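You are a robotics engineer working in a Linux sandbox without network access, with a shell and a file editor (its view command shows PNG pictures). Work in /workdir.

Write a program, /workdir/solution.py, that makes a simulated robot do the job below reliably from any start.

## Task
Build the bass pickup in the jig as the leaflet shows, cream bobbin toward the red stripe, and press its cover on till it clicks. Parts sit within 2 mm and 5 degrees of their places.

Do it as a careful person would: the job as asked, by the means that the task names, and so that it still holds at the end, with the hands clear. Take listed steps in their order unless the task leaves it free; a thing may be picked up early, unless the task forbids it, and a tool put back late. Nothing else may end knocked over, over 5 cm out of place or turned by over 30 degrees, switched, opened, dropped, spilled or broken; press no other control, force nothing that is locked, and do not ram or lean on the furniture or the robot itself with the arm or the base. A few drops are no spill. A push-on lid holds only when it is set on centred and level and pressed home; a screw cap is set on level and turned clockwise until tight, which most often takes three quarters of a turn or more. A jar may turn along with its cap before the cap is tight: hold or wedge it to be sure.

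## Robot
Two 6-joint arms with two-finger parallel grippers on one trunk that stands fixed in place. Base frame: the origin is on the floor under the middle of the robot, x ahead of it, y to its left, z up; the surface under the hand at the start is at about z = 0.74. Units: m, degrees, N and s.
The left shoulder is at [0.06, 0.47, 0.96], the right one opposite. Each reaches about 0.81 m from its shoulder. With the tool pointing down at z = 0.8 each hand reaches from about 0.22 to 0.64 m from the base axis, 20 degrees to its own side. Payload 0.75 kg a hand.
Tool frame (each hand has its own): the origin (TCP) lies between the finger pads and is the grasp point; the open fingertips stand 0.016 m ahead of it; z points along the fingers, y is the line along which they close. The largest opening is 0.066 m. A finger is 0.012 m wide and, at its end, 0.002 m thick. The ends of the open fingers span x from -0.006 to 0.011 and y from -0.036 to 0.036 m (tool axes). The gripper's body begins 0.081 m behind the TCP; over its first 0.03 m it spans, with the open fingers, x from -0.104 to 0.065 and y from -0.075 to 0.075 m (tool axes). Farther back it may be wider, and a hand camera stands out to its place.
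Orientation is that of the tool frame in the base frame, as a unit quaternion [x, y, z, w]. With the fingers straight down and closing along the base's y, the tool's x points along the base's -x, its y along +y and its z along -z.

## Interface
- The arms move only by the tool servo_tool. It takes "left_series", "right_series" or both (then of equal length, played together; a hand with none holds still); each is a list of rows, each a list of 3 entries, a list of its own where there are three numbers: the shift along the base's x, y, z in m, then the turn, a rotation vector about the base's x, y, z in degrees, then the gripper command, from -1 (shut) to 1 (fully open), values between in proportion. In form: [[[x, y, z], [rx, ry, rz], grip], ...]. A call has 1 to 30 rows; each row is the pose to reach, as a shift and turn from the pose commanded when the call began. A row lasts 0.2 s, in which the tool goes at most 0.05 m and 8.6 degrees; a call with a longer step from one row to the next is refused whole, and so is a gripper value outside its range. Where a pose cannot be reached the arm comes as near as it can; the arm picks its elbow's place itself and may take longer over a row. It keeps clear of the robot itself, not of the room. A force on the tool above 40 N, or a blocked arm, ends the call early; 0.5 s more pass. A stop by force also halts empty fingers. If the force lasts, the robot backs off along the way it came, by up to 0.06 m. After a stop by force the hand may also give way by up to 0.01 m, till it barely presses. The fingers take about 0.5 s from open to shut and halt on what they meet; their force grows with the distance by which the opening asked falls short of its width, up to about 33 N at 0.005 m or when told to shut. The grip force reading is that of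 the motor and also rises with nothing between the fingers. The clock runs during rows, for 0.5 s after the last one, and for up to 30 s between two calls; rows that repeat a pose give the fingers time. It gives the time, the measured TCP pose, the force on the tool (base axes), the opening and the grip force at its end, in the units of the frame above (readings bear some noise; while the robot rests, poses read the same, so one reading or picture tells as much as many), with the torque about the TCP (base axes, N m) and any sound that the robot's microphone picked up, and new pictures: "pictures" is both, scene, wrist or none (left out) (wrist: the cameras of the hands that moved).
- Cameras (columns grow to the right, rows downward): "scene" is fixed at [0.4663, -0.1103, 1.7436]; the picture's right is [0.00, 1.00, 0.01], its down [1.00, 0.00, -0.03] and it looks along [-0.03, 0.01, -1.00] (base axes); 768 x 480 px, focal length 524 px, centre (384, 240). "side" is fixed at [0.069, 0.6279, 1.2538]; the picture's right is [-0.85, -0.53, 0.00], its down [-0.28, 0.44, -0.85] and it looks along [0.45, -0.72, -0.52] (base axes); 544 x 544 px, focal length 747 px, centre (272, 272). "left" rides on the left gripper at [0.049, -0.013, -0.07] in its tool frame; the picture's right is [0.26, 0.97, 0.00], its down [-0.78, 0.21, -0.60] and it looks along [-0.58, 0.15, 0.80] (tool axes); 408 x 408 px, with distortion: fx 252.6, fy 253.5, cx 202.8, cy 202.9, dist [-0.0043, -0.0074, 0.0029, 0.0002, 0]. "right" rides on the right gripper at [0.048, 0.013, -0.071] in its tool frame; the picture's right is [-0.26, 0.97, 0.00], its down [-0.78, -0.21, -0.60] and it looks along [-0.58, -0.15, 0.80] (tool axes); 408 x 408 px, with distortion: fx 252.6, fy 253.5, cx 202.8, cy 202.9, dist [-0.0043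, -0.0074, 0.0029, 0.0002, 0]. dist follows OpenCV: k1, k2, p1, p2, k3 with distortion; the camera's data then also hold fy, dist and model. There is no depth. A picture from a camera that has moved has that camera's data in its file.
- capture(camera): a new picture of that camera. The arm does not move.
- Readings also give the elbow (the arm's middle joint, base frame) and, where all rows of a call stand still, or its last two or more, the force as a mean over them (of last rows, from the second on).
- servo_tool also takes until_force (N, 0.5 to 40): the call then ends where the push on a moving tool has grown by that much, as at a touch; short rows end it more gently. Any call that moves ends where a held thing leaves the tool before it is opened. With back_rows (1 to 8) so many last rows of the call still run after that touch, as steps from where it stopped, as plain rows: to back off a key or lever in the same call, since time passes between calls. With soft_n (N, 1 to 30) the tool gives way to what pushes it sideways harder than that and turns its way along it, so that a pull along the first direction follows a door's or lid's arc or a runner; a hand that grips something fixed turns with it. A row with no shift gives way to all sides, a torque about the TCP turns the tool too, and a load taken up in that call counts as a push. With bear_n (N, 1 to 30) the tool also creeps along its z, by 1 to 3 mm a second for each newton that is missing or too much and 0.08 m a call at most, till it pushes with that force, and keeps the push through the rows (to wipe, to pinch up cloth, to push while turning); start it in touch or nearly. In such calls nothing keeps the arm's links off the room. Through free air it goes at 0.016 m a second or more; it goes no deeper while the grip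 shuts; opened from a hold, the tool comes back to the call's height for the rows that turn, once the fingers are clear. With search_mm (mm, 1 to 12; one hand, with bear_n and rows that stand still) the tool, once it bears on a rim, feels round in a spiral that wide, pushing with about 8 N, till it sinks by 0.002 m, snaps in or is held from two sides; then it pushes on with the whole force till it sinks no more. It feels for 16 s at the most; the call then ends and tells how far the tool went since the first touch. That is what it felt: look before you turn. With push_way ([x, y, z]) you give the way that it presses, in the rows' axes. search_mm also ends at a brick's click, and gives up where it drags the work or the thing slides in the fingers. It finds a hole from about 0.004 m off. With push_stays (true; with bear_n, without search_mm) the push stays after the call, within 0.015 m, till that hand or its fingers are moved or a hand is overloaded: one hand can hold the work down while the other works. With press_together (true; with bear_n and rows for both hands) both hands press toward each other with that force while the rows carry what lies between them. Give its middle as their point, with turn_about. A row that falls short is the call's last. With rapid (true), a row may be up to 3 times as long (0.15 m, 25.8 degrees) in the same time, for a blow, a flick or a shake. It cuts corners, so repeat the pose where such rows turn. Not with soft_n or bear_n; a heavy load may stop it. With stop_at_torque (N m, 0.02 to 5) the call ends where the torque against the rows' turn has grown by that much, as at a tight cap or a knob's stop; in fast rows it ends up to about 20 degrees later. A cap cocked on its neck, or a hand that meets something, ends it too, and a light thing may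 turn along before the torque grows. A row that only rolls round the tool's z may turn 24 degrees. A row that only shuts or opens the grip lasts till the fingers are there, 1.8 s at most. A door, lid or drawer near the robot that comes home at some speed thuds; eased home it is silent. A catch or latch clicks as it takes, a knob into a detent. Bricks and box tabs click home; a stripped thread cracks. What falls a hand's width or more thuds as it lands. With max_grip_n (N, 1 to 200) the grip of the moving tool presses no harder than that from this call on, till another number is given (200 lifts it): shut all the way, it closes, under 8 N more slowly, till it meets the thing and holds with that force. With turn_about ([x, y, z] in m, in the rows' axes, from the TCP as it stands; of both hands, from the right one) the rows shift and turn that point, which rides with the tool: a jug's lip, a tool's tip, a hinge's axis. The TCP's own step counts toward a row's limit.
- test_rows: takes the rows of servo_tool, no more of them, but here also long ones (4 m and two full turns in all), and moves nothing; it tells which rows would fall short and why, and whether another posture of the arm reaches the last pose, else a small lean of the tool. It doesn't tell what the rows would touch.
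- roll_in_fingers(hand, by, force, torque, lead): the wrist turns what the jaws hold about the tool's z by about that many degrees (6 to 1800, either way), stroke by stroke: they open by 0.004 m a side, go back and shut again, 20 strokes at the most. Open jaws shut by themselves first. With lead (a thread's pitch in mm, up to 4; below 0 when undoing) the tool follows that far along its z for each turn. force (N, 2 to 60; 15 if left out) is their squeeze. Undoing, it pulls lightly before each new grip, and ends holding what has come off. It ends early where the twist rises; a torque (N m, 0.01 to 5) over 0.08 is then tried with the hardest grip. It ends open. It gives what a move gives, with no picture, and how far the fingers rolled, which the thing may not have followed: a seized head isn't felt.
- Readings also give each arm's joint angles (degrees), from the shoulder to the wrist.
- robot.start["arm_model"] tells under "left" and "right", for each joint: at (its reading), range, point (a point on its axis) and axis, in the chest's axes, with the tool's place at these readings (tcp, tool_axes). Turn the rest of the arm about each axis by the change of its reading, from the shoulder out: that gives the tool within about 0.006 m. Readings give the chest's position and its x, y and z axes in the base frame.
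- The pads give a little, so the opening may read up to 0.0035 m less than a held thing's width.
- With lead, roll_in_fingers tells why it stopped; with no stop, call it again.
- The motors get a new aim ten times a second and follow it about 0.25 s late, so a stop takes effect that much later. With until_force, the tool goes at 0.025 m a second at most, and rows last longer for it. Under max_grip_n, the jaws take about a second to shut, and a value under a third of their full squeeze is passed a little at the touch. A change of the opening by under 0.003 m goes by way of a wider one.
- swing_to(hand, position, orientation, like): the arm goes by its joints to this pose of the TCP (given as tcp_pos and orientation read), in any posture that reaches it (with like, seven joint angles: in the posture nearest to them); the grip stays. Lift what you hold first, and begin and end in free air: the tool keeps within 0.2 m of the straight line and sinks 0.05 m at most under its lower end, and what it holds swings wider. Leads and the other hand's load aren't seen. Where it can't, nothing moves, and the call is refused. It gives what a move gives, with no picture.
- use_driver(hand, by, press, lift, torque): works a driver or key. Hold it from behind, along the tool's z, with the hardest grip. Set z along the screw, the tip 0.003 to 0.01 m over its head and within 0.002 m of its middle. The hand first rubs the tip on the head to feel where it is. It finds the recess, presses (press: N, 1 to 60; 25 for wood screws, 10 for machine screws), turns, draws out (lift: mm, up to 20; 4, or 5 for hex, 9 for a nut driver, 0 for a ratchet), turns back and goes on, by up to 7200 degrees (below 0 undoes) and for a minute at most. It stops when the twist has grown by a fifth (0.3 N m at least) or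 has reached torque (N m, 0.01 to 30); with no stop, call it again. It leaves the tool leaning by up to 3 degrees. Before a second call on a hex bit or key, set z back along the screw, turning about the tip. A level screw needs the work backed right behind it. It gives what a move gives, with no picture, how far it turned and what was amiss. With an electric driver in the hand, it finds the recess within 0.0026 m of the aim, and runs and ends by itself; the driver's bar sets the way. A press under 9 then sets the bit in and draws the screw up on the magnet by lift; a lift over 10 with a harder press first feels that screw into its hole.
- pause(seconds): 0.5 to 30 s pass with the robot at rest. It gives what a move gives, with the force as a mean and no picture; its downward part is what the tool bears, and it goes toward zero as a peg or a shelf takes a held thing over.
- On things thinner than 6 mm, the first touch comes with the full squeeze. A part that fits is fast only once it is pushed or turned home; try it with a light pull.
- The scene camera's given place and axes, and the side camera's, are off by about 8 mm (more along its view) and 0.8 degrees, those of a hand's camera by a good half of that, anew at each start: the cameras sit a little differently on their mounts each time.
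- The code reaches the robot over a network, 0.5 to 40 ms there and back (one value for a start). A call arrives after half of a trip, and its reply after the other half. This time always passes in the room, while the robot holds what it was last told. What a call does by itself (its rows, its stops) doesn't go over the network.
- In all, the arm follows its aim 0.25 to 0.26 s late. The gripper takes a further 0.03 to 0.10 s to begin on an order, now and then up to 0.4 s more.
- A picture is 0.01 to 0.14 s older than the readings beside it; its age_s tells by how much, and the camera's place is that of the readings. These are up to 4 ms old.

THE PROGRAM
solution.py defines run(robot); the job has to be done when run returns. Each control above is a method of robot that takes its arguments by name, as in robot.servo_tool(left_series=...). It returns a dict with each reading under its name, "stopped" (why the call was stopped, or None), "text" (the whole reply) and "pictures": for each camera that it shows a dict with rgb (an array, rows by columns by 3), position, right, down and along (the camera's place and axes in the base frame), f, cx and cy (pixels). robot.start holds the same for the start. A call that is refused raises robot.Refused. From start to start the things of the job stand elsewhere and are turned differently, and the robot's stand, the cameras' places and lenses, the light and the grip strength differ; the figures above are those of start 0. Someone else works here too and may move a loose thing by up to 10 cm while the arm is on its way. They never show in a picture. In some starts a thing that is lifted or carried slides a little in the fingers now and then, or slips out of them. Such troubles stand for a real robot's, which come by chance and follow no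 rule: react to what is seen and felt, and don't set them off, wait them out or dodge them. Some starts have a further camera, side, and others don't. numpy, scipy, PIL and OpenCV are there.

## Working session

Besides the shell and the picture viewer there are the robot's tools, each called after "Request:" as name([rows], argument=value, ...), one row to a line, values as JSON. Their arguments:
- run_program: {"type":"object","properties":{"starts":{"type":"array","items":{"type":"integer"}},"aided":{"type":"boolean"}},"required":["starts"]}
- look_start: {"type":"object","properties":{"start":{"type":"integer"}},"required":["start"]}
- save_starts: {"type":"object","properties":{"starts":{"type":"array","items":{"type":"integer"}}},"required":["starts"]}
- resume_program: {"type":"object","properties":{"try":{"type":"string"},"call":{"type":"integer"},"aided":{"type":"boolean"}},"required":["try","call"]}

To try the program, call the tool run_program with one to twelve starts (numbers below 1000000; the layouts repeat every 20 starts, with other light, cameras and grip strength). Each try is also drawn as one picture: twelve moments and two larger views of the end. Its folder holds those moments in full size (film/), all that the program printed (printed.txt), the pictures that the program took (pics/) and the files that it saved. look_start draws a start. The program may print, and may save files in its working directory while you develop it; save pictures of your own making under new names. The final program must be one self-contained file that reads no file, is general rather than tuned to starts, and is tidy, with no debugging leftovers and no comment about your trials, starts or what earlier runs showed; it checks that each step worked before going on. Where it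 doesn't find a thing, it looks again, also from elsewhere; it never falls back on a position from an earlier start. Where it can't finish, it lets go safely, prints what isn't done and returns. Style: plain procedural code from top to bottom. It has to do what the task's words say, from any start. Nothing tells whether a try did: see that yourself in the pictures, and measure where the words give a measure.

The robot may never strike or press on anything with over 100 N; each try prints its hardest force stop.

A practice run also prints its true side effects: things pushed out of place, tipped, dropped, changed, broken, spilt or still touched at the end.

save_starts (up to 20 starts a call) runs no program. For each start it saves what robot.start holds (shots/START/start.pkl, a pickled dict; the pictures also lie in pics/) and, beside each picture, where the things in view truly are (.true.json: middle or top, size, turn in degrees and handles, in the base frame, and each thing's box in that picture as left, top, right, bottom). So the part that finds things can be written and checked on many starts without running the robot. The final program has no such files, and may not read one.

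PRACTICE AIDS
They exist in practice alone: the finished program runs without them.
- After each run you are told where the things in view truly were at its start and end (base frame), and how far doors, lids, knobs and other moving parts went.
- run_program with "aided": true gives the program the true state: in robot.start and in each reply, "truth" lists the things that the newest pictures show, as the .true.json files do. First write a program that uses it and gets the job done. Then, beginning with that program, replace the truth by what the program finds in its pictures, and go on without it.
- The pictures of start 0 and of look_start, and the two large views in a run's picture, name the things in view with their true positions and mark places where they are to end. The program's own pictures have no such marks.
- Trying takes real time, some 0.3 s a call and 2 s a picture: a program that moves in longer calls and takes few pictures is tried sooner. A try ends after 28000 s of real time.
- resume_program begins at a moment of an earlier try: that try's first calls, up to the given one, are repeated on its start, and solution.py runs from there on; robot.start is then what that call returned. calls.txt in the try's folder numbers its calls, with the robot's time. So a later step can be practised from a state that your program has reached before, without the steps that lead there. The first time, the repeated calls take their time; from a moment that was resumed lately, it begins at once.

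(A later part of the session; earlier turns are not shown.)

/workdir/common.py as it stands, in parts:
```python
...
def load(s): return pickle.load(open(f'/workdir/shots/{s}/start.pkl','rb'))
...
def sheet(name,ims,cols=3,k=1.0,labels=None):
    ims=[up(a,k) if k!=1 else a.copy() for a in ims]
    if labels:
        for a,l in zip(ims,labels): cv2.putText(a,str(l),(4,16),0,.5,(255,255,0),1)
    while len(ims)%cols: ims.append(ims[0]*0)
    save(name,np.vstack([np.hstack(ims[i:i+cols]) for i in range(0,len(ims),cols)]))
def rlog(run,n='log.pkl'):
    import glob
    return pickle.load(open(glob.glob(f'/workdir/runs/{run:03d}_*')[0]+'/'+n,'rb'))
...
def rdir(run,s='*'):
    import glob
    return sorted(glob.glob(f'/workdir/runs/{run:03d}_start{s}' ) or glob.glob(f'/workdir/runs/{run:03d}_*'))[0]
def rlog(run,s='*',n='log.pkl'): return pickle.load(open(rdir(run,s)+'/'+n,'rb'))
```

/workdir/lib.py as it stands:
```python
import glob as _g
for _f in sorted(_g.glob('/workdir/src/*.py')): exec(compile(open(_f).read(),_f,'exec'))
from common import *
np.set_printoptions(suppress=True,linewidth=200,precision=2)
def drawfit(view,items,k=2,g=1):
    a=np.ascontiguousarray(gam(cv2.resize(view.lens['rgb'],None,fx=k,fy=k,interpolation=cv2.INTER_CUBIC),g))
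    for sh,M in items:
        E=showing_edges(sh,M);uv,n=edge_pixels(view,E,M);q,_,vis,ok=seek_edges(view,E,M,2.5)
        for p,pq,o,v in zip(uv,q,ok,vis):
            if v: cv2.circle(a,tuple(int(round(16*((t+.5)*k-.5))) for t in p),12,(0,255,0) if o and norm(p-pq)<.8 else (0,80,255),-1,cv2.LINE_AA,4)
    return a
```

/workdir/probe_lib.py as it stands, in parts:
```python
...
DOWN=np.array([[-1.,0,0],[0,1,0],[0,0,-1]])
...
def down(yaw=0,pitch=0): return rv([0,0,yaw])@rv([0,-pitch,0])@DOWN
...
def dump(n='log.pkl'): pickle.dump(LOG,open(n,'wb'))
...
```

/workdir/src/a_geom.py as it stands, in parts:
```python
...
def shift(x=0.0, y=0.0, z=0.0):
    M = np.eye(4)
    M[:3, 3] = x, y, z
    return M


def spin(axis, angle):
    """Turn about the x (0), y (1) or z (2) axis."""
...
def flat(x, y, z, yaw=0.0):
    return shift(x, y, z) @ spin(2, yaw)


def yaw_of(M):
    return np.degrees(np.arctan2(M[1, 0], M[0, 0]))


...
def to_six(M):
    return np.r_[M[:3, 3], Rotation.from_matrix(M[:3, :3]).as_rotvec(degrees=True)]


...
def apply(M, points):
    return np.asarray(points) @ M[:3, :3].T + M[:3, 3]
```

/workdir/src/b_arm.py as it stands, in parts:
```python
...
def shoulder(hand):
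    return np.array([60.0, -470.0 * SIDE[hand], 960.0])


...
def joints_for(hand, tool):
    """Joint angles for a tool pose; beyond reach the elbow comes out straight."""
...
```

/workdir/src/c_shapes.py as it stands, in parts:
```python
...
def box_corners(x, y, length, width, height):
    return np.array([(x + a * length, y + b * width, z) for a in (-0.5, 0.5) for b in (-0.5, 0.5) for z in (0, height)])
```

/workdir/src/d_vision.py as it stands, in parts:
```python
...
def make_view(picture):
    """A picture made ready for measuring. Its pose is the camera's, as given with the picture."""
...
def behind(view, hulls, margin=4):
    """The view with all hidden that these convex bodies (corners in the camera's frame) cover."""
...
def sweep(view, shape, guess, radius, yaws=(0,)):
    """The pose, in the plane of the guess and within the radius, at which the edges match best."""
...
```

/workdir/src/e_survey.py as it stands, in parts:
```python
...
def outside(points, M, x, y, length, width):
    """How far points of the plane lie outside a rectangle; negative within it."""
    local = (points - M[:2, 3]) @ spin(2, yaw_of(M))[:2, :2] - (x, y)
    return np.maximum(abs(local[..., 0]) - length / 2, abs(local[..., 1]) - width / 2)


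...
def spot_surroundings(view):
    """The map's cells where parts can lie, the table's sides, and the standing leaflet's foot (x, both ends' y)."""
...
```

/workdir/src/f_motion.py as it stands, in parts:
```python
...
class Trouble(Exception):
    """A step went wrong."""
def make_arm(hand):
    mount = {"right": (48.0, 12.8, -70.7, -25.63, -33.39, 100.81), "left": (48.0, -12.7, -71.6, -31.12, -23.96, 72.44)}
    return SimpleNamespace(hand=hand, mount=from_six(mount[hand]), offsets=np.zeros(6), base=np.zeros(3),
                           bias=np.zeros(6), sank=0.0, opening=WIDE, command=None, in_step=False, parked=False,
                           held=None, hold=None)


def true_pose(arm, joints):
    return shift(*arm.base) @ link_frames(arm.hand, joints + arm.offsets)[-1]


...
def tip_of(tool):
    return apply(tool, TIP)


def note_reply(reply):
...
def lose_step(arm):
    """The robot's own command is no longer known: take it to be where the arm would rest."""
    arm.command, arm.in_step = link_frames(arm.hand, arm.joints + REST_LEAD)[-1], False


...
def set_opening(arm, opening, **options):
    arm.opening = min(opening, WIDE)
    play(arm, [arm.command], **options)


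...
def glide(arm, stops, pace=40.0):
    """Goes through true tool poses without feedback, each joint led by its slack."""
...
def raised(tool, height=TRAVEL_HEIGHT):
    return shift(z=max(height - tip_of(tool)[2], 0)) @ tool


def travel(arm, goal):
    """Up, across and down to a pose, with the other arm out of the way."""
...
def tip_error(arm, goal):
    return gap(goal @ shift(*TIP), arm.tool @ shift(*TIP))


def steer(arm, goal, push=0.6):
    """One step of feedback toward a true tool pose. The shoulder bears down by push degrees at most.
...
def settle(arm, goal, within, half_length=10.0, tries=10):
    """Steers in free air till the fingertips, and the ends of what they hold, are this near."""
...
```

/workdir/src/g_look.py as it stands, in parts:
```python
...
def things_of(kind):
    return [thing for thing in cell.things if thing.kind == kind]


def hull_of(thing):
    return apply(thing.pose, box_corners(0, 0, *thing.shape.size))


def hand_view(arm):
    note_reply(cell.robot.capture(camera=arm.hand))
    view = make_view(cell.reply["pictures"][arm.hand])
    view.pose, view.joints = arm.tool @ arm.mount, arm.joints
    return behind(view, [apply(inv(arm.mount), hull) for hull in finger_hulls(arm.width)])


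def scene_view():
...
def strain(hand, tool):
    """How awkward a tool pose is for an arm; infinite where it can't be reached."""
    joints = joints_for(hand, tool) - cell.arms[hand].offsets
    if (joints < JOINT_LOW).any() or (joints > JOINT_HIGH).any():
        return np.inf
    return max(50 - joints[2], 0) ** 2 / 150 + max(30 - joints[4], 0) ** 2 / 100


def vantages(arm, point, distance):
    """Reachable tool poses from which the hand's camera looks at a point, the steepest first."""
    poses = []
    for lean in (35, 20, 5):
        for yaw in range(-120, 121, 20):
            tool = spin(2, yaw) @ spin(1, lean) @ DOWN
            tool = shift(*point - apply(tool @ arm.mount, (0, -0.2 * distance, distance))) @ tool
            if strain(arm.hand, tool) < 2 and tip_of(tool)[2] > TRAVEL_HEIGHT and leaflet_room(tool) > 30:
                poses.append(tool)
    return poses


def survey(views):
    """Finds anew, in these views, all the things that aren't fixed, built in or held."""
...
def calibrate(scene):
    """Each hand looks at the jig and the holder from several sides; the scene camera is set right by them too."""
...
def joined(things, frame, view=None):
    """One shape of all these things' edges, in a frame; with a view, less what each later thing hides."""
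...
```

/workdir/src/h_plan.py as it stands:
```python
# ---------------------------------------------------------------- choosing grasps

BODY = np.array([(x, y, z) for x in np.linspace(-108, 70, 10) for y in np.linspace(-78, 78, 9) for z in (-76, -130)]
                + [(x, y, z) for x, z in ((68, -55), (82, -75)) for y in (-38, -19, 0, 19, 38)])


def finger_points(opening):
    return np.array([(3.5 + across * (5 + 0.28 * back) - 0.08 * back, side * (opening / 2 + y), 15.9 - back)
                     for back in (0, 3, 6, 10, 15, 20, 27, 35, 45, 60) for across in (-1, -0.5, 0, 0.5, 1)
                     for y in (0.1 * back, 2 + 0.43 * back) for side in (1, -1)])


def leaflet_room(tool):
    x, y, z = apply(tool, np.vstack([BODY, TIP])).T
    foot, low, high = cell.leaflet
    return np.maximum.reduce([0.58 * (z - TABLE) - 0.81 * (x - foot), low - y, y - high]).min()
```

View /workdir/v/a.png

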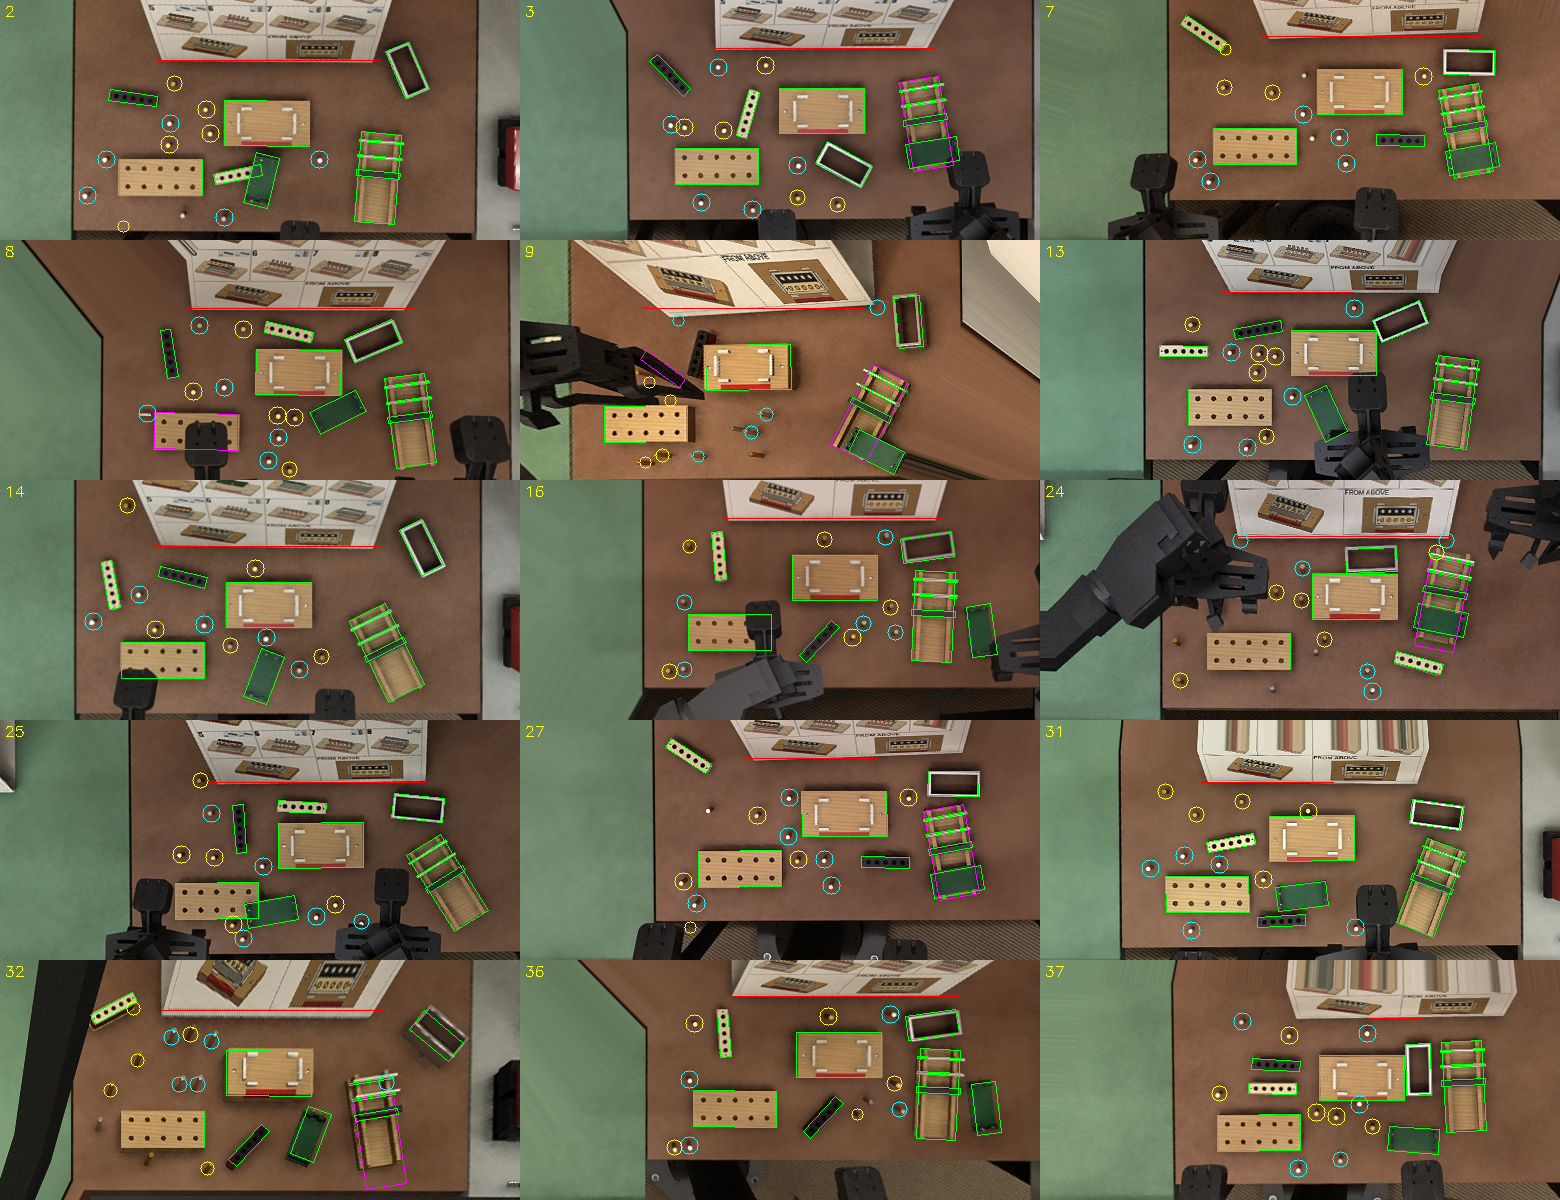

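View /workdir/v/b.png

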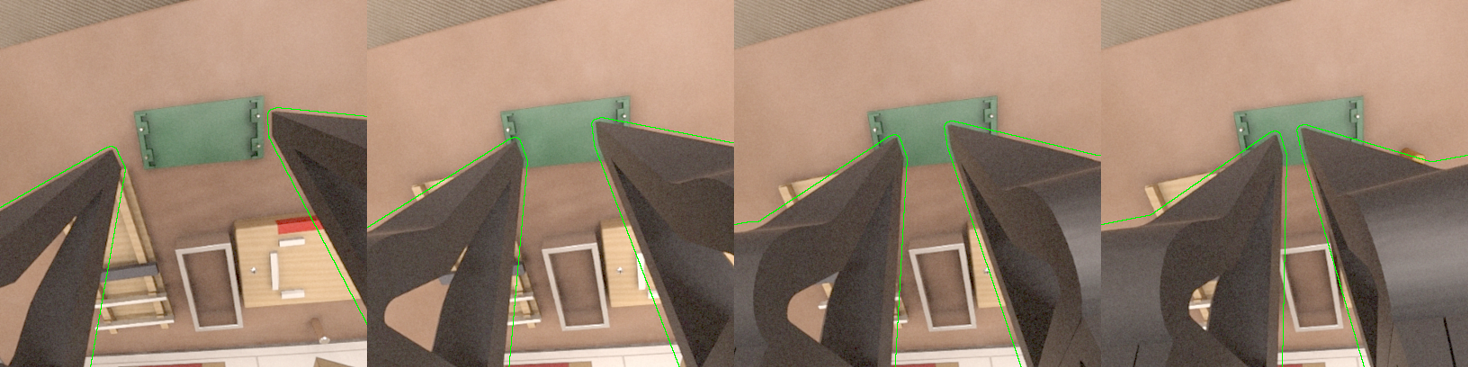

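```bash
cd /workdir && rm -f v/a.png v/b.png && cat >> src/h_plan.py <<'E'
def room(tool, opening, thing):
    """The least distance from the hand to all that it must not touch."""
    fingers, body = apply(tool, finger_points(opening)), apply(tool, BODY) - (0, 0, 3)
    beside = np.maximum(body[:, 2] - TABLE - 70, np.minimum(body[:, 1] - cell.sides[0], cell.sides[1] + 120 - body[:, 1]) + 30)
    least = min(leaflet_room(tool) - 4, body[:, 2].min() - TABLE, beside.min())
    points = np.vstack([fingers, body[body[:, 2] < TABLE + 60]])
    for other in cell.things:
        if other is not thing and other.state in ("loose", "fixed") and norm(gap(other.pose, tool)[:2]) < 300:
            for x, y, length, width, height in other.shape.solids:
                local = apply(inv(other.pose), points) - (x, y, 0)
                least = min(least, np.maximum(np.max(abs(local[:, :2]) - (length / 2, width / 2), 1),
                                              local[:, 2] - height + 3).min())
    return least


def reach_opening(thing):
    return min(thing.shape.size[1] + 9, WIDE)


def make_grasp(thing, turn, lean, along=0.0, roll=0.0):
    """The tool's pose in the thing's frame. Lean lifts the camera over the thing; roll is about its length."""
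    height = thing.shape.grip_height + 5 * abs(np.sin(np.radians(lean)))
    if roll:
        height = thing.shape.size[2] / 2
    return shift(along, 0, height) @ spin(2, turn) @ spin(0, roll) @ spin(1, lean) @ DOWN @ shift(*-TIP)


def grasps_of(thing):
    """All the ways to hold a thing, each as (cost, grasp)."""
    if thing.shape.round:
        return [(abs(lean - 10) / 15, make_grasp(thing, turn, lean))
                for turn in range(0, 360, 15) for lean in (-15, 0, 10, 20, 27, 33, 38)]
    return [(abs(lean - 12) / 12 + abs(along) / 8, make_grasp(thing, turn, lean, along))
            for turn in (0, 180) for lean in (-20, -10, 0, 6, 12, 18, 24, 29, 34) for along in (0, -10, 10, -20, 20)]


def grasp_cost(arm, thing, pose, grasp):
    tool = pose @ grasp
    cost = max(strain(arm.hand, tool), strain(arm.hand, raised(tool)))
    if cost < np.inf:
        clear = room(tool, reach_opening(thing), thing)
        cost += 6 / clear if clear > 1 else np.inf
    return cost


def ends_either_way(thing, goal):
    return [goal @ spin(2, turn) for turn in range(0, 360, 15 if thing.shape.round else 180)]


def best_carry(thing, start, goal):
    """The cheapest way to take a thing from one pose to another in one grasp: (cost, arm, grasp, goal)."""
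    best = (np.inf, None, None, None)
    for arm in cell.arms.values():
        for cost, grasp in sorted(grasps_of(thing), key=lambda entry: entry[0]):
            if cost < best[0]:
                cost += grasp_cost(arm, thing, start, grasp)
            for end in ends_either_way(thing, goal) if cost < best[0] else []:
                if cost + strain(arm.hand, end @ grasp) < best[0]:
                    best = min(best, (cost + grasp_cost(arm, thing, end, grasp), arm, grasp, end), key=lambda way: way[0])
    return best


def resting_places(thing):
    """Free places on the table that both arms reach, the roomiest first."""
    places, (length, width, _) = [], thing.shape.size
    rim = np.array([(x, y, 0) for x in np.linspace(-length / 2, length / 2, 9) for y in (-width / 2, width / 2)])
    for x in range(290, 470, 10):
        for y in range(-160, 161, 10):
            for yaw in (0,) if thing.shape.round else range(0, 180, 30):
                place = flat(x, y, TABLE, yaw)
                clear = min(outside(apply(place, rim)[:, :2], other.pose, 0, 0, *other.shape.size[:2]).min()
                            for other in cell.things if other is not thing)
                farthest = max(norm(place[:2, 3] - shoulder(hand)[:2]) for hand in SIDE)
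                if clear > 8:
                    places.append((40 / min(clear, 45) + max(farthest - 560, 0) / 25, place))
    return [place for _, place in sorted(places, key=lambda entry: entry[0])]


def plan_carry(thing, goal):
    """The next carry toward a goal, straight there or to a resting place: (arm, grasp, where to, whether final)."""
    cost, arm, grasp, end = best_carry(thing, thing.pose, goal)
    best, tried = (cost, arm, grasp, end, True), []
    for place in resting_places(thing) if cost > 12 else []:
        if len(tried) < (6 if best[0] < np.inf else 30) and all(norm(gap(place, other)) > 25 for other in tried):
            tried.append(place)
            cost, arm, grasp, end = best_carry(thing, thing.pose, place)
            if cost + 5 < best[0]:
                best = min(best, (cost + 5 + best_carry(thing, place, goal)[0], arm, grasp, end, False), key=lambda way: way[0])
    if best[0] == np.inf:
        raise Trouble(f"no hand can get at the {thing.kind}")
    dbg_print("plan", thing.kind, round(best[0], 1), best[1].hand, to_six(best[2] @ DOWN).round(), to_six(best[3]).round(), best[4])  #DBG
    return best[1:]


E
sed -i 's/spin(1, lean) @ DOWN/spin(1, lean) @ DOWN/' src/h_plan.py
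cat > src/i_handle.py <<'E'
# ---------------------------------------------------------------- picking and placing

SQUEEZE = 15.0


def built():
    return things_of("jig") + cell.built


def locate(view, thing, radius=12.0):
    """Measures a loose thing near where it's thought to be; tells whether it is there."""
    guess = inv(view.pose) @ thing.pose
    if thing.shape.round:
        match = fit(view, thing.shape, sweep(view, thing.shape, guess, radius), (3, 3, 0.3, 0.01, 0.01, 0.01), (4, 2.5, 2.5))
    else:
        floors = (0, 7, 14) if thing.kind == "base plate" else (0,)
        guesses = [sweep(view, thing.shape, guess @ shift(z=z), radius, (-6, -3, 0, 3, 6)) for z in floors]
        doubt = (4, 4, 5, 8, 8, 4) if thing.kind == "base plate" else (4, 4, 0.7, 0.3, 0.3, 4)
        match = max((fit(view, thing.shape, guess, doubt, (8, 5, 3, 2.5)) for guess in guesses), key=lambda match: match.found)
    dbg_fit("locate " + thing.kind, view, [(thing.shape, match.pose)], match, to_six(inv(thing.pose) @ view.pose @ match.pose))  #DBG
    if match.share > 0.5:
        thing.pose = view.pose @ match.pose
    return match.share > 0.5


def track_jig(arm, view):
    """Sets the jig's pose, with all that is built in it, to what this view shows."""
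    jig = built()[0]
    if arm.held:
        view = behind(view, [apply(inv(arm.mount) @ arm.hold, box_corners(0, 0, *arm.held.shape.size))], 3)
    whole = joined(built(), jig.pose, view)
    match = fit(view, whole, sweep(view, whole, inv(view.pose) @ jig.pose, 4), (2, 2, 0.7, 0.25, 0.25, 0.7), (5, 3, 2, 2))
    change = view.pose @ match.pose @ inv(jig.pose)
    dbg_fit("jig", view, [(whole, match.pose)], match, to_six(inv(jig.pose) @ change @ jig.pose))  #DBG
    if match.found > 25:
        for thing in built():
            thing.pose = change @ thing.pose


def pick(arm, thing, grasp):
    arm.opening = WIDE
    travel(arm, shift(z=40) @ thing.pose @ grasp)
    if not locate(hand_view(arm), thing):
        raise Trouble(f"the {thing.kind} isn't where it was")
    goal = thing.pose @ grasp
    arm.opening = reach_opening(thing)
    glide(arm, [shift(z=thing.shape.size[2] - thing.shape.grip_height + 6) @ goal], 10)
    settle(arm, shift(z=thing.shape.size[2] - thing.shape.grip_height + 2) @ goal, 1.5)
    glide(arm, [shift(z=2) @ goal], 4)
    settle(arm, goal, 0.6, tries=6)
    set_opening(arm, 0, max_grip_n=SQUEEZE)
    arm.hold = inv(arm.tool) @ thing.pose
    arm.held, thing.state = thing, "held"
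    dbg_print("gripped", arm.width, cell.reply[arm.hand + "_grasp_force"], to_six(grasp @ arm.hold))  #DBG
    glide(arm, [shift(z=10) @ arm.tool], 5)


def check_hold(arm, view):
    """Measures how the held thing sits in the fingers."""
    thing = arm.held
    doubt = (1.5, 0.7, 1, 2, 3, 1.5) if not thing.shape.round else (1, 1, 0.5, 2, 2, 0.01)
    match = fit(view, thing.shape, inv(arm.mount) @ arm.hold, doubt, (8, 5, 3, 2.5))
    dbg_fit("hold " + thing.kind, view, [(thing.shape, match.pose)], match, to_six(inv(arm.hold) @ arm.mount @ match.pose))  #DBG
    arm.hold = arm.mount @ match.pose


def insert(arm, goal, depth):
    """Lowers the held thing by depth to where the tool is at goal, feeling about where it catches."""
    half, blocked = arm.held.shape.size[0] / 2, 0
    settle(arm, shift(z=depth + 1.2) @ goal, 0.25, half, 10)
    height = -tip_error(arm, goal)[2]
    for _ in range(40):
        radius, angle = 0.35 * np.sqrt(max(blocked - 1, 0)), 2.4 * blocked
        aim = shift(radius * np.cos(angle), radius * np.sin(angle), max(height - 1.5, -1.5)) @ goal
        steer(arm, aim)
        last, height = height, -tip_error(arm, goal)[2]
        blocked = blocked + 1 if last - height < 0.3 else 0
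        if height < -0.8 or (height < 1.2 and blocked > 1):
            return True
    return False


def let_go(arm):
    thing = arm.held
    thing.pose, thing.state, arm.held = arm.tool @ arm.hold, "loose", None
    set_opening(arm, thing.shape.size[1] + 6)
    glide(arm, [shift(z=12) @ arm.tool], 5)


def seat(arm, place, depth):
    """Sets the held thing into its place, given in the jig's frame."""
    thing, jig = arm.held, built()[0]
    travel(arm, shift(z=depth + 25) @ jig.pose @ place @ inv(arm.hold))
    for height in (depth + 3, None):
        view = hand_view(arm)
        check_hold(arm, view)
        track_jig(arm, view)
        if height:
            glide(arm, [shift(z=height + 3) @ jig.pose @ place @ inv(arm.hold)], 6)
            settle(arm, shift(z=height) @ jig.pose @ place @ inv(arm.hold), 1.0)
    dbg_print("insert", insert(arm, jig.pose @ place @ inv(arm.hold), depth))
    view = hand_view(arm)  #DBG
    check_hold(arm, view)  #DBG
    track_jig(arm, view)  #DBG
    let_go(arm)
    arm.opening = WIDE
    glide(arm, [shift(z=35) @ arm.tool])
    view = hand_view(arm)
    track_jig(arm, behind(view, [apply(inv(view.pose), hull_of(thing))]))
    match = fit(view, thing.shape, inv(view.pose) @ jig.pose @ place, (2, 2, 2, 2, 2, 2))
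    off = to_six(inv(jig.pose @ place) @ view.pose @ match.pose)
    dbg_fit("seated " + thing.kind, view, [(thing.shape, match.pose)], match, off)  #DBG
    match = fit(view, thing.shape, inv(view.pose) @ jig.pose @ place, (2, 2, 0.05, 0.05, 0.05, 2))
    thing.pose, thing.state = view.pose @ match.pose, "built"
    cell.built.append(thing)


def set_down(arm, place):
    goal = place @ inv(arm.hold)
    travel(arm, shift(z=25) @ goal)
    glide(arm, [shift(z=4) @ goal], 6)
    settle(arm, shift(z=-0.5) @ goal, 0.5, tries=4)
    let_go(arm)


def bring(thing, base, offset, depth):
    jig = built()[0]
    for _ in range(3):
        dbg_mark(thing.kind)  #DBG
        arm, grasp, end, final = plan_carry(thing, base.pose @ offset)
        place = inv(jig.pose) @ end
        pick(arm, thing, grasp)
        if final:
            return seat(arm, place, depth)
        set_down(arm, end)


E
cat > src/j_main.py <<'E'
# ---------------------------------------------------------------- the job

def prepare():
    scene = scene_view()
    cell.ground, cell.sides, cell.leaflet = spot_surroundings(scene)
    survey([scene])
    calibrate(scene)
    scene.pose = cell.scene_error @ scene.given
    cell.ground, cell.sides, cell.leaflet = spot_surroundings(scene)
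    survey([scene])


def run(robot):
    vars(cell).update(robot=robot, arms={hand: make_arm(hand) for hand in ("left", "right")}, things=[], built=[],
                      scene_error=np.eye(4))
    note_reply(robot.start)
    for arm in cell.arms.values():
        lose_step(arm)
    if not dbg_resume():  #DBG
        prepare()
    steps = [("base plate", "jig", shift(z=16.8), 4.6), ("ferrite bar", "base plate", shift(z=1.6), 6),
             ("spacer", "base plate", shift(0, -18.2, 1.6), 6), ("spacer", "base plate", shift(0, 18.2, 1.6), 6),
             ("black bobbin", "base plate", shift(0, -11.3, 7.6), 8), ("cream bobbin", "base plate", shift(0, 11.3, 7.6), 8)]
    steps += [("silver pole", "black bobbin", shift(17 * i, 0, -6), 18.5) for i in range(-2, 3)]
    for kind, base, offset, depth in steps[len(cell.built):DBG_STEPS]:
        loose = [thing for thing in things_of(kind) if thing.state == "loose"]
        bring(min(loose, key=lambda thing: thing.pose[1, 3]), things_of(base)[0], offset, depth)
E
cat > dbg.py <<'E'

# ---- development only
import pickle, traceback, time, base64, zlib
np.set_printoptions(suppress=True, linewidth=220, precision=2)
_D = SimpleNamespace(calls=-1, log=open('log.txt', 'w'), n=0, views=[], truth=None, steer=[])
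def dbg_print(*a):
    print(f"[{_D.calls} t{cell.reply['time']:.0f}]", *a, file=_D.log, flush=True)
def dbg_reply(r):
    _D.calls += 1
    if r.get('truth'): _D.truth = r['truth']
    extra = [l for l in r['text'].split('\n') if not l.startswith(('time', 'left', 'right', 'chest', 'picture'))] if _D.calls else []
    if extra or r.get('stopped'): dbg_print('TEXT', r.get('stopped'), [e[:200] for e in extra][:4])
def dbg_steer(arm, goal, step, lead, before):
    _D.steer.append((_D.calls, arm.hand, step, lead, before, arm.joints, tip_error(arm, goal), arm.bias, cell.reply[arm.hand + '_wrist_force']))
    dbg_print('  st', tip_error(arm, goal), 'z%.1f' % (tip_of(arm.tool)[2] - TABLE), 'lead', lead[1:3], 'F', cell.reply[arm.hand + '_wrist_force'], 'w', arm.width)
def dbg_fit(tag, view, items, match, off=''):
    _D.n += 1
    dbg_print(f'#{_D.n}', tag, f'{match.found}/{match.seen}', off)
    _D.views.append((_D.n, tag, view.lens, view.pose, np.packbits(view.hidden), [(s.edges.astype(np.float32), s.size, s.round, M) for s, M in items], _D.truth))
def dbg_survey(views):
    for v in views: dbg_fit('survey', v, [(t.shape, inv(v.pose) @ t.pose) for t in cell.things], SimpleNamespace(found=0, seen=0))
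    dbg_print('survey', *[f'{t.kind[:6]}({t.pose[0,3]:.0f},{t.pose[1,3]:.0f},{yaw_of(t.pose):.0f}):{t.score:.2f}' for t in cell.things if t.state == 'loose'])
def dbg_cal(sightings, marks, match):
    for arm in cell.arms.values(): dbg_print('cal', arm.hand, arm.offsets, arm.base, to_six(inv(make_arm(arm.hand).mount) @ arm.mount))
    R = np.array([to_six(inv(true_pose(a, j) @ a.mount @ s) @ m.pose) for a, j, m, s, r in sightings])
    dbg_print('cal resid', len(R), abs(R).max(0), 'scene', match.found, match.seen, [to_six(m.pose)[[0, 1, 5]] for m in marks])
def dbg_mark(tag):
    dbg_print('MARK', tag)
    pickle.dump({k: v for k, v in vars(cell).items() if k not in ('robot', 'reply')}, open(f'state{_D.calls}.pkl', 'wb'))
def dbg_resume():
    if not DBG_STATE or cell.reply['time'] < 1: return False
    vars(cell).update(pickle.loads(zlib.decompress(base64.b64decode(DBG_STATE))))
    for t in cell.things: t.shape = SHAPES[t.kind]
    for a in cell.arms.values():
        for k, v in vars(make_arm(a.hand)).items(): vars(a).setdefault(k, v)
    note_reply(cell.reply); _D.calls = DBG_CALL
    return True
_run = run
def run(robot):
    try: _run(robot)
    except Exception: dbg_print(traceback.format_exc()); print(traceback.format_exc()[-400:])
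    dbg_mark('end')
    pickle.dump(_D.views, open('views.pkl', 'wb')); pickle.dump(_D.steer, open('steer.pkl', 'wb'))
E
cat > build.py <<'E'
import glob,sys,base64,zlib,re
from common import rdir
# build.py final | build.py STEPS [run start call]
src=''.join(open(f).read() for f in sorted(glob.glob('/workdir/src/*.py')))
if sys.argv[1]=='final':
    src=''.join(l for l in src.splitlines(True) if not l.rstrip().endswith('#DBG')).rstrip()+'\n';assert 'dbg' not in src.lower()
else:
    st,call='',0
    if len(sys.argv)>2:
        call=int(sys.argv[4]);st=base64.b64encode(zlib.compress(open(rdir(int(sys.argv[2]),sys.argv[3])+f'/state{call}.pkl','rb').read())).decode()
    src+=open('/workdir/dbg.py').read()+f'DBG_STEPS={sys.argv[1]}\nDBG_CALL={call}\nDBG_STATE="{st}"\n'
compile(src,'solution.py','exec');open('/workdir/solution.py','w').write(src)
E
cat > sv.py <<'E'
# sv.py RUN START 'regex or a-b or n,n' cols scale [crop x0,y0,x1,y1]
from lib import *
import sys,re
def views(run,s):
    out={}
    for n,tag,lens,pose,hid,items,tr in rlog(run,s,'views.pkl'):
        v=make_view(lens);v.pose=pose;v.hidden=np.unpackbits(hid)[:v.hidden.size].reshape(v.hidden.shape);v.tag=tag;v.truth=tr
        v.items=[(SimpleNamespace(edges=e.astype(float),size=sz,round=r),M) for e,sz,r,M in items];out[n]=v
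    return out
if __name__=='__main__':
    V=views(int(sys.argv[1]),sys.argv[2]);a=sys.argv[3];k=float(sys.argv[5])
    if re.fullmatch(r'[\d,-]+',a): ns=[n for p in a.split(',') for n in range(int(p.split('-')[0]),int(p.split('-')[-1])+1) if n in V]
    else: ns=[n for n in V if re.match(a,V[n].tag)]
    x0,y0,x1,y1=[int(k*int(t)) for t in (sys.argv[6] if len(sys.argv)>6 else '0,0,408,408').split(',')]
    ims=[]
    for n in ns:
        v=V[n];im=drawfit(v,v.items,k,.75)
        ims.append((im if im.shape[0]==im.shape[1] else cv2.resize(im,(int(408*k),)*2,interpolation=cv2.INTER_AREA))[y0:y1,x0:x1])
    sheet('a',ims,int(sys.argv[4]),1,[f'{n} {V[n].tag}' for n in ns])
E
python - <<'E'
from lib import *
t=spin(2,-90)@spin(1,25)@DOWN;print(t)
import probe_lib as p;print(p.down(-90,-25))
for h in SIDE:
    r=load(3);read=shift(*np.array(r[h+"_tcp_pos"])*1000);read[:3,:3]=Rotation.from_quat(r[h+"_orientation"]).as_matrix();print(joints_for(h,read),r[h+'_joint angles'],joints_for(h,flat(255,-400*SIDE[h],980,0)@DOWN))
E
python build.py 3
```

```text
[[-0.    1.   -0.    0.  ]
 [ 0.91  0.    0.42  0.  ]
 [ 0.42  0.   -0.91  0.  ]
 [ 0.    0.    0.    1.  ]]
[[-0.    1.   -0.  ]
 [ 0.91  0.    0.42]
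 [ 0.42  0.   -0.91]]
[39.87  4.44 86.73  0.03 89.41 39.75] [39.9, 4.5, 0.0, 86.7, 0.0, 89.5, 39.8] [ 19.75 -27.05 131.44  -0.    75.61  19.75]
[-61.92  28.14  47.43   0.02 105.19 -61.91] [61.9, 28.2, 0.0, 47.3, 0.0, 105.3, 61.8] [-19.75 -27.05 131.44   0.    75.61 -19.75]
```

Request:
run_program(starts=[7], aided=true)

```text
start 7: the program crashed; ended at 6 s after 5 calls; force stops 0; side effects: none; picture: runs/012_start7/film.png
truly, at the start (base frame, m): pickup base plate middle [0.394, -0.363, 0.762], turned -80.0 degrees; ferrite bar middle [0.455, -0.352, 0.757], turned -80.0 degrees; spacer strip middle [0.49, -0.346, 0.757], turned -80.0 degrees; spacer strip middle [0.52, -0.341, 0.757], turned -80.0 degrees; cream bobbin middle [0.644, 0.172, 0.746], turned 56.0 degrees; gold pole piece middle [0.435, -0.047, 0.752], turned -76.0 degrees; gold pole piece middle [0.392, 0.184, 0.752], turned 57.0 degrees; gold pole piece middle [0.536, 0.129, 0.752], turned -138.0 degrees; gold pole piece middle [0.558, -0.268, 0.752], turned -23.0 degrees; gold pole piece middle [0.525, 0.033, 0.752], turned 128.0 degrees; black bobbin middle [0.429, -0.222, 0.746], turned 89.0 degrees; silver pole piece middle [0.348, 0.158, 0.752], turned -19.0 degrees; silver pole piece middle [0.559, -0.031, 0.752], turned -33.0 degrees; silver pole piece middle [0.436, -0.1, 0.752], turned 66.0 degrees; silver pole piece middle [0.384, -0.113, 0.752], turned -131.0 degrees; silver pole piece middle [0.483, -0.028, 0.752], turned -69.0 degrees
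truly, at the end (base frame, m): pickup base plate middle [0.394, -0.363, 0.762], turned -80.0 degrees; ferrite bar middle [0.455, -0.352, 0.757], turned -80.0 degrees; spacer strip middle [0.49, -0.346, 0.757], turned -80.0 degrees; spacer strip middle [0.52, -0.341, 0.757], turned -80.0 degrees; cream bobbin middle [0.644, 0.172, 0.746], turned 56.0 degrees; gold pole piece middle [0.435, -0.047, 0.752], turned -76.0 degrees; gold pole piece middle [0.392, 0.184, 0.752], turned 57.0 degrees; gold pole piece middle [0.536, 0.129, 0.752], turned -138.0 degrees; gold pole piece middle [0.558, -0.268, 0.752], turned -23.0 degrees; gold pole piece middle [0.525, 0.033, 0.752], turned 128.0 degrees; black bobbin middle [0.429, -0.222, 0.746], turned 89.0 degrees; silver pole piece middle [0.348, 0.158, 0.752], turned -19.0 degrees; silver pole piece middle [0.559, -0.031, 0.752], turned -33.0 degrees; silver pole piece middle [0.436, -0.1, 0.752], turned 66.0 degrees; silver pole piece middle [0.384, -0.113, 0.752], turned -131.0 degrees; silver pole piece middle [0.483, -0.028, 0.752], turned -69.0 degrees
Traceback (most recent call last):
  File "solution.py", line 1161, in run
    try: _run(robot)
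         ~~~~^^^^^^^
  File "solution.py", line 1114, in run
    prepare()
    ~~~~~~~^^
  File "solution.py", line 1098, in prepare
    scene = scene_view()
  File "solution.py", line 700, in scene_view
    note_reply(cell.robot.capture(camera="scene"))
    ~~~~~~~~~~^^^^^^^^^^^^^^^^^^^^^^^^^^^^^^^^^^^^
  File "solution.py", line 534, in note_reply
    read = shift(*np.array(reply[arm.hand + "_tcp_pos"]) * 1000)
                           ~~~~~^^^^^^^^^^^^^^^^^^^^^^^
KeyError: 'left_tcp_pos'

During handling of the above exception, another exception occurred:

Traceback (most recent call last):
  File "solution.py", line 1162, in run
    except Exception: dbg_print(traceback.format_exc()); print(traceback.format_exc()[-400:])
                      ~~~~~~~~~^^^^^^^^^^^^^^^^^^^^^^^^
  File "solution.py", line 1128, in dbg_print
    print(f"[{_D.calls} t{cell.reply['time']:.0f}]", *a, file=_D.log, flush=True)
                          ~~~~~~~~~~^^^^^^^^
KeyError: 'time'
```

```bash
cd /workdir && cut -c1-260 runs/011_start7/log.txt | grep -v ' st ' | head -70
```

```text
cut: runs/011_start7/log.txt: No such file or directory
```

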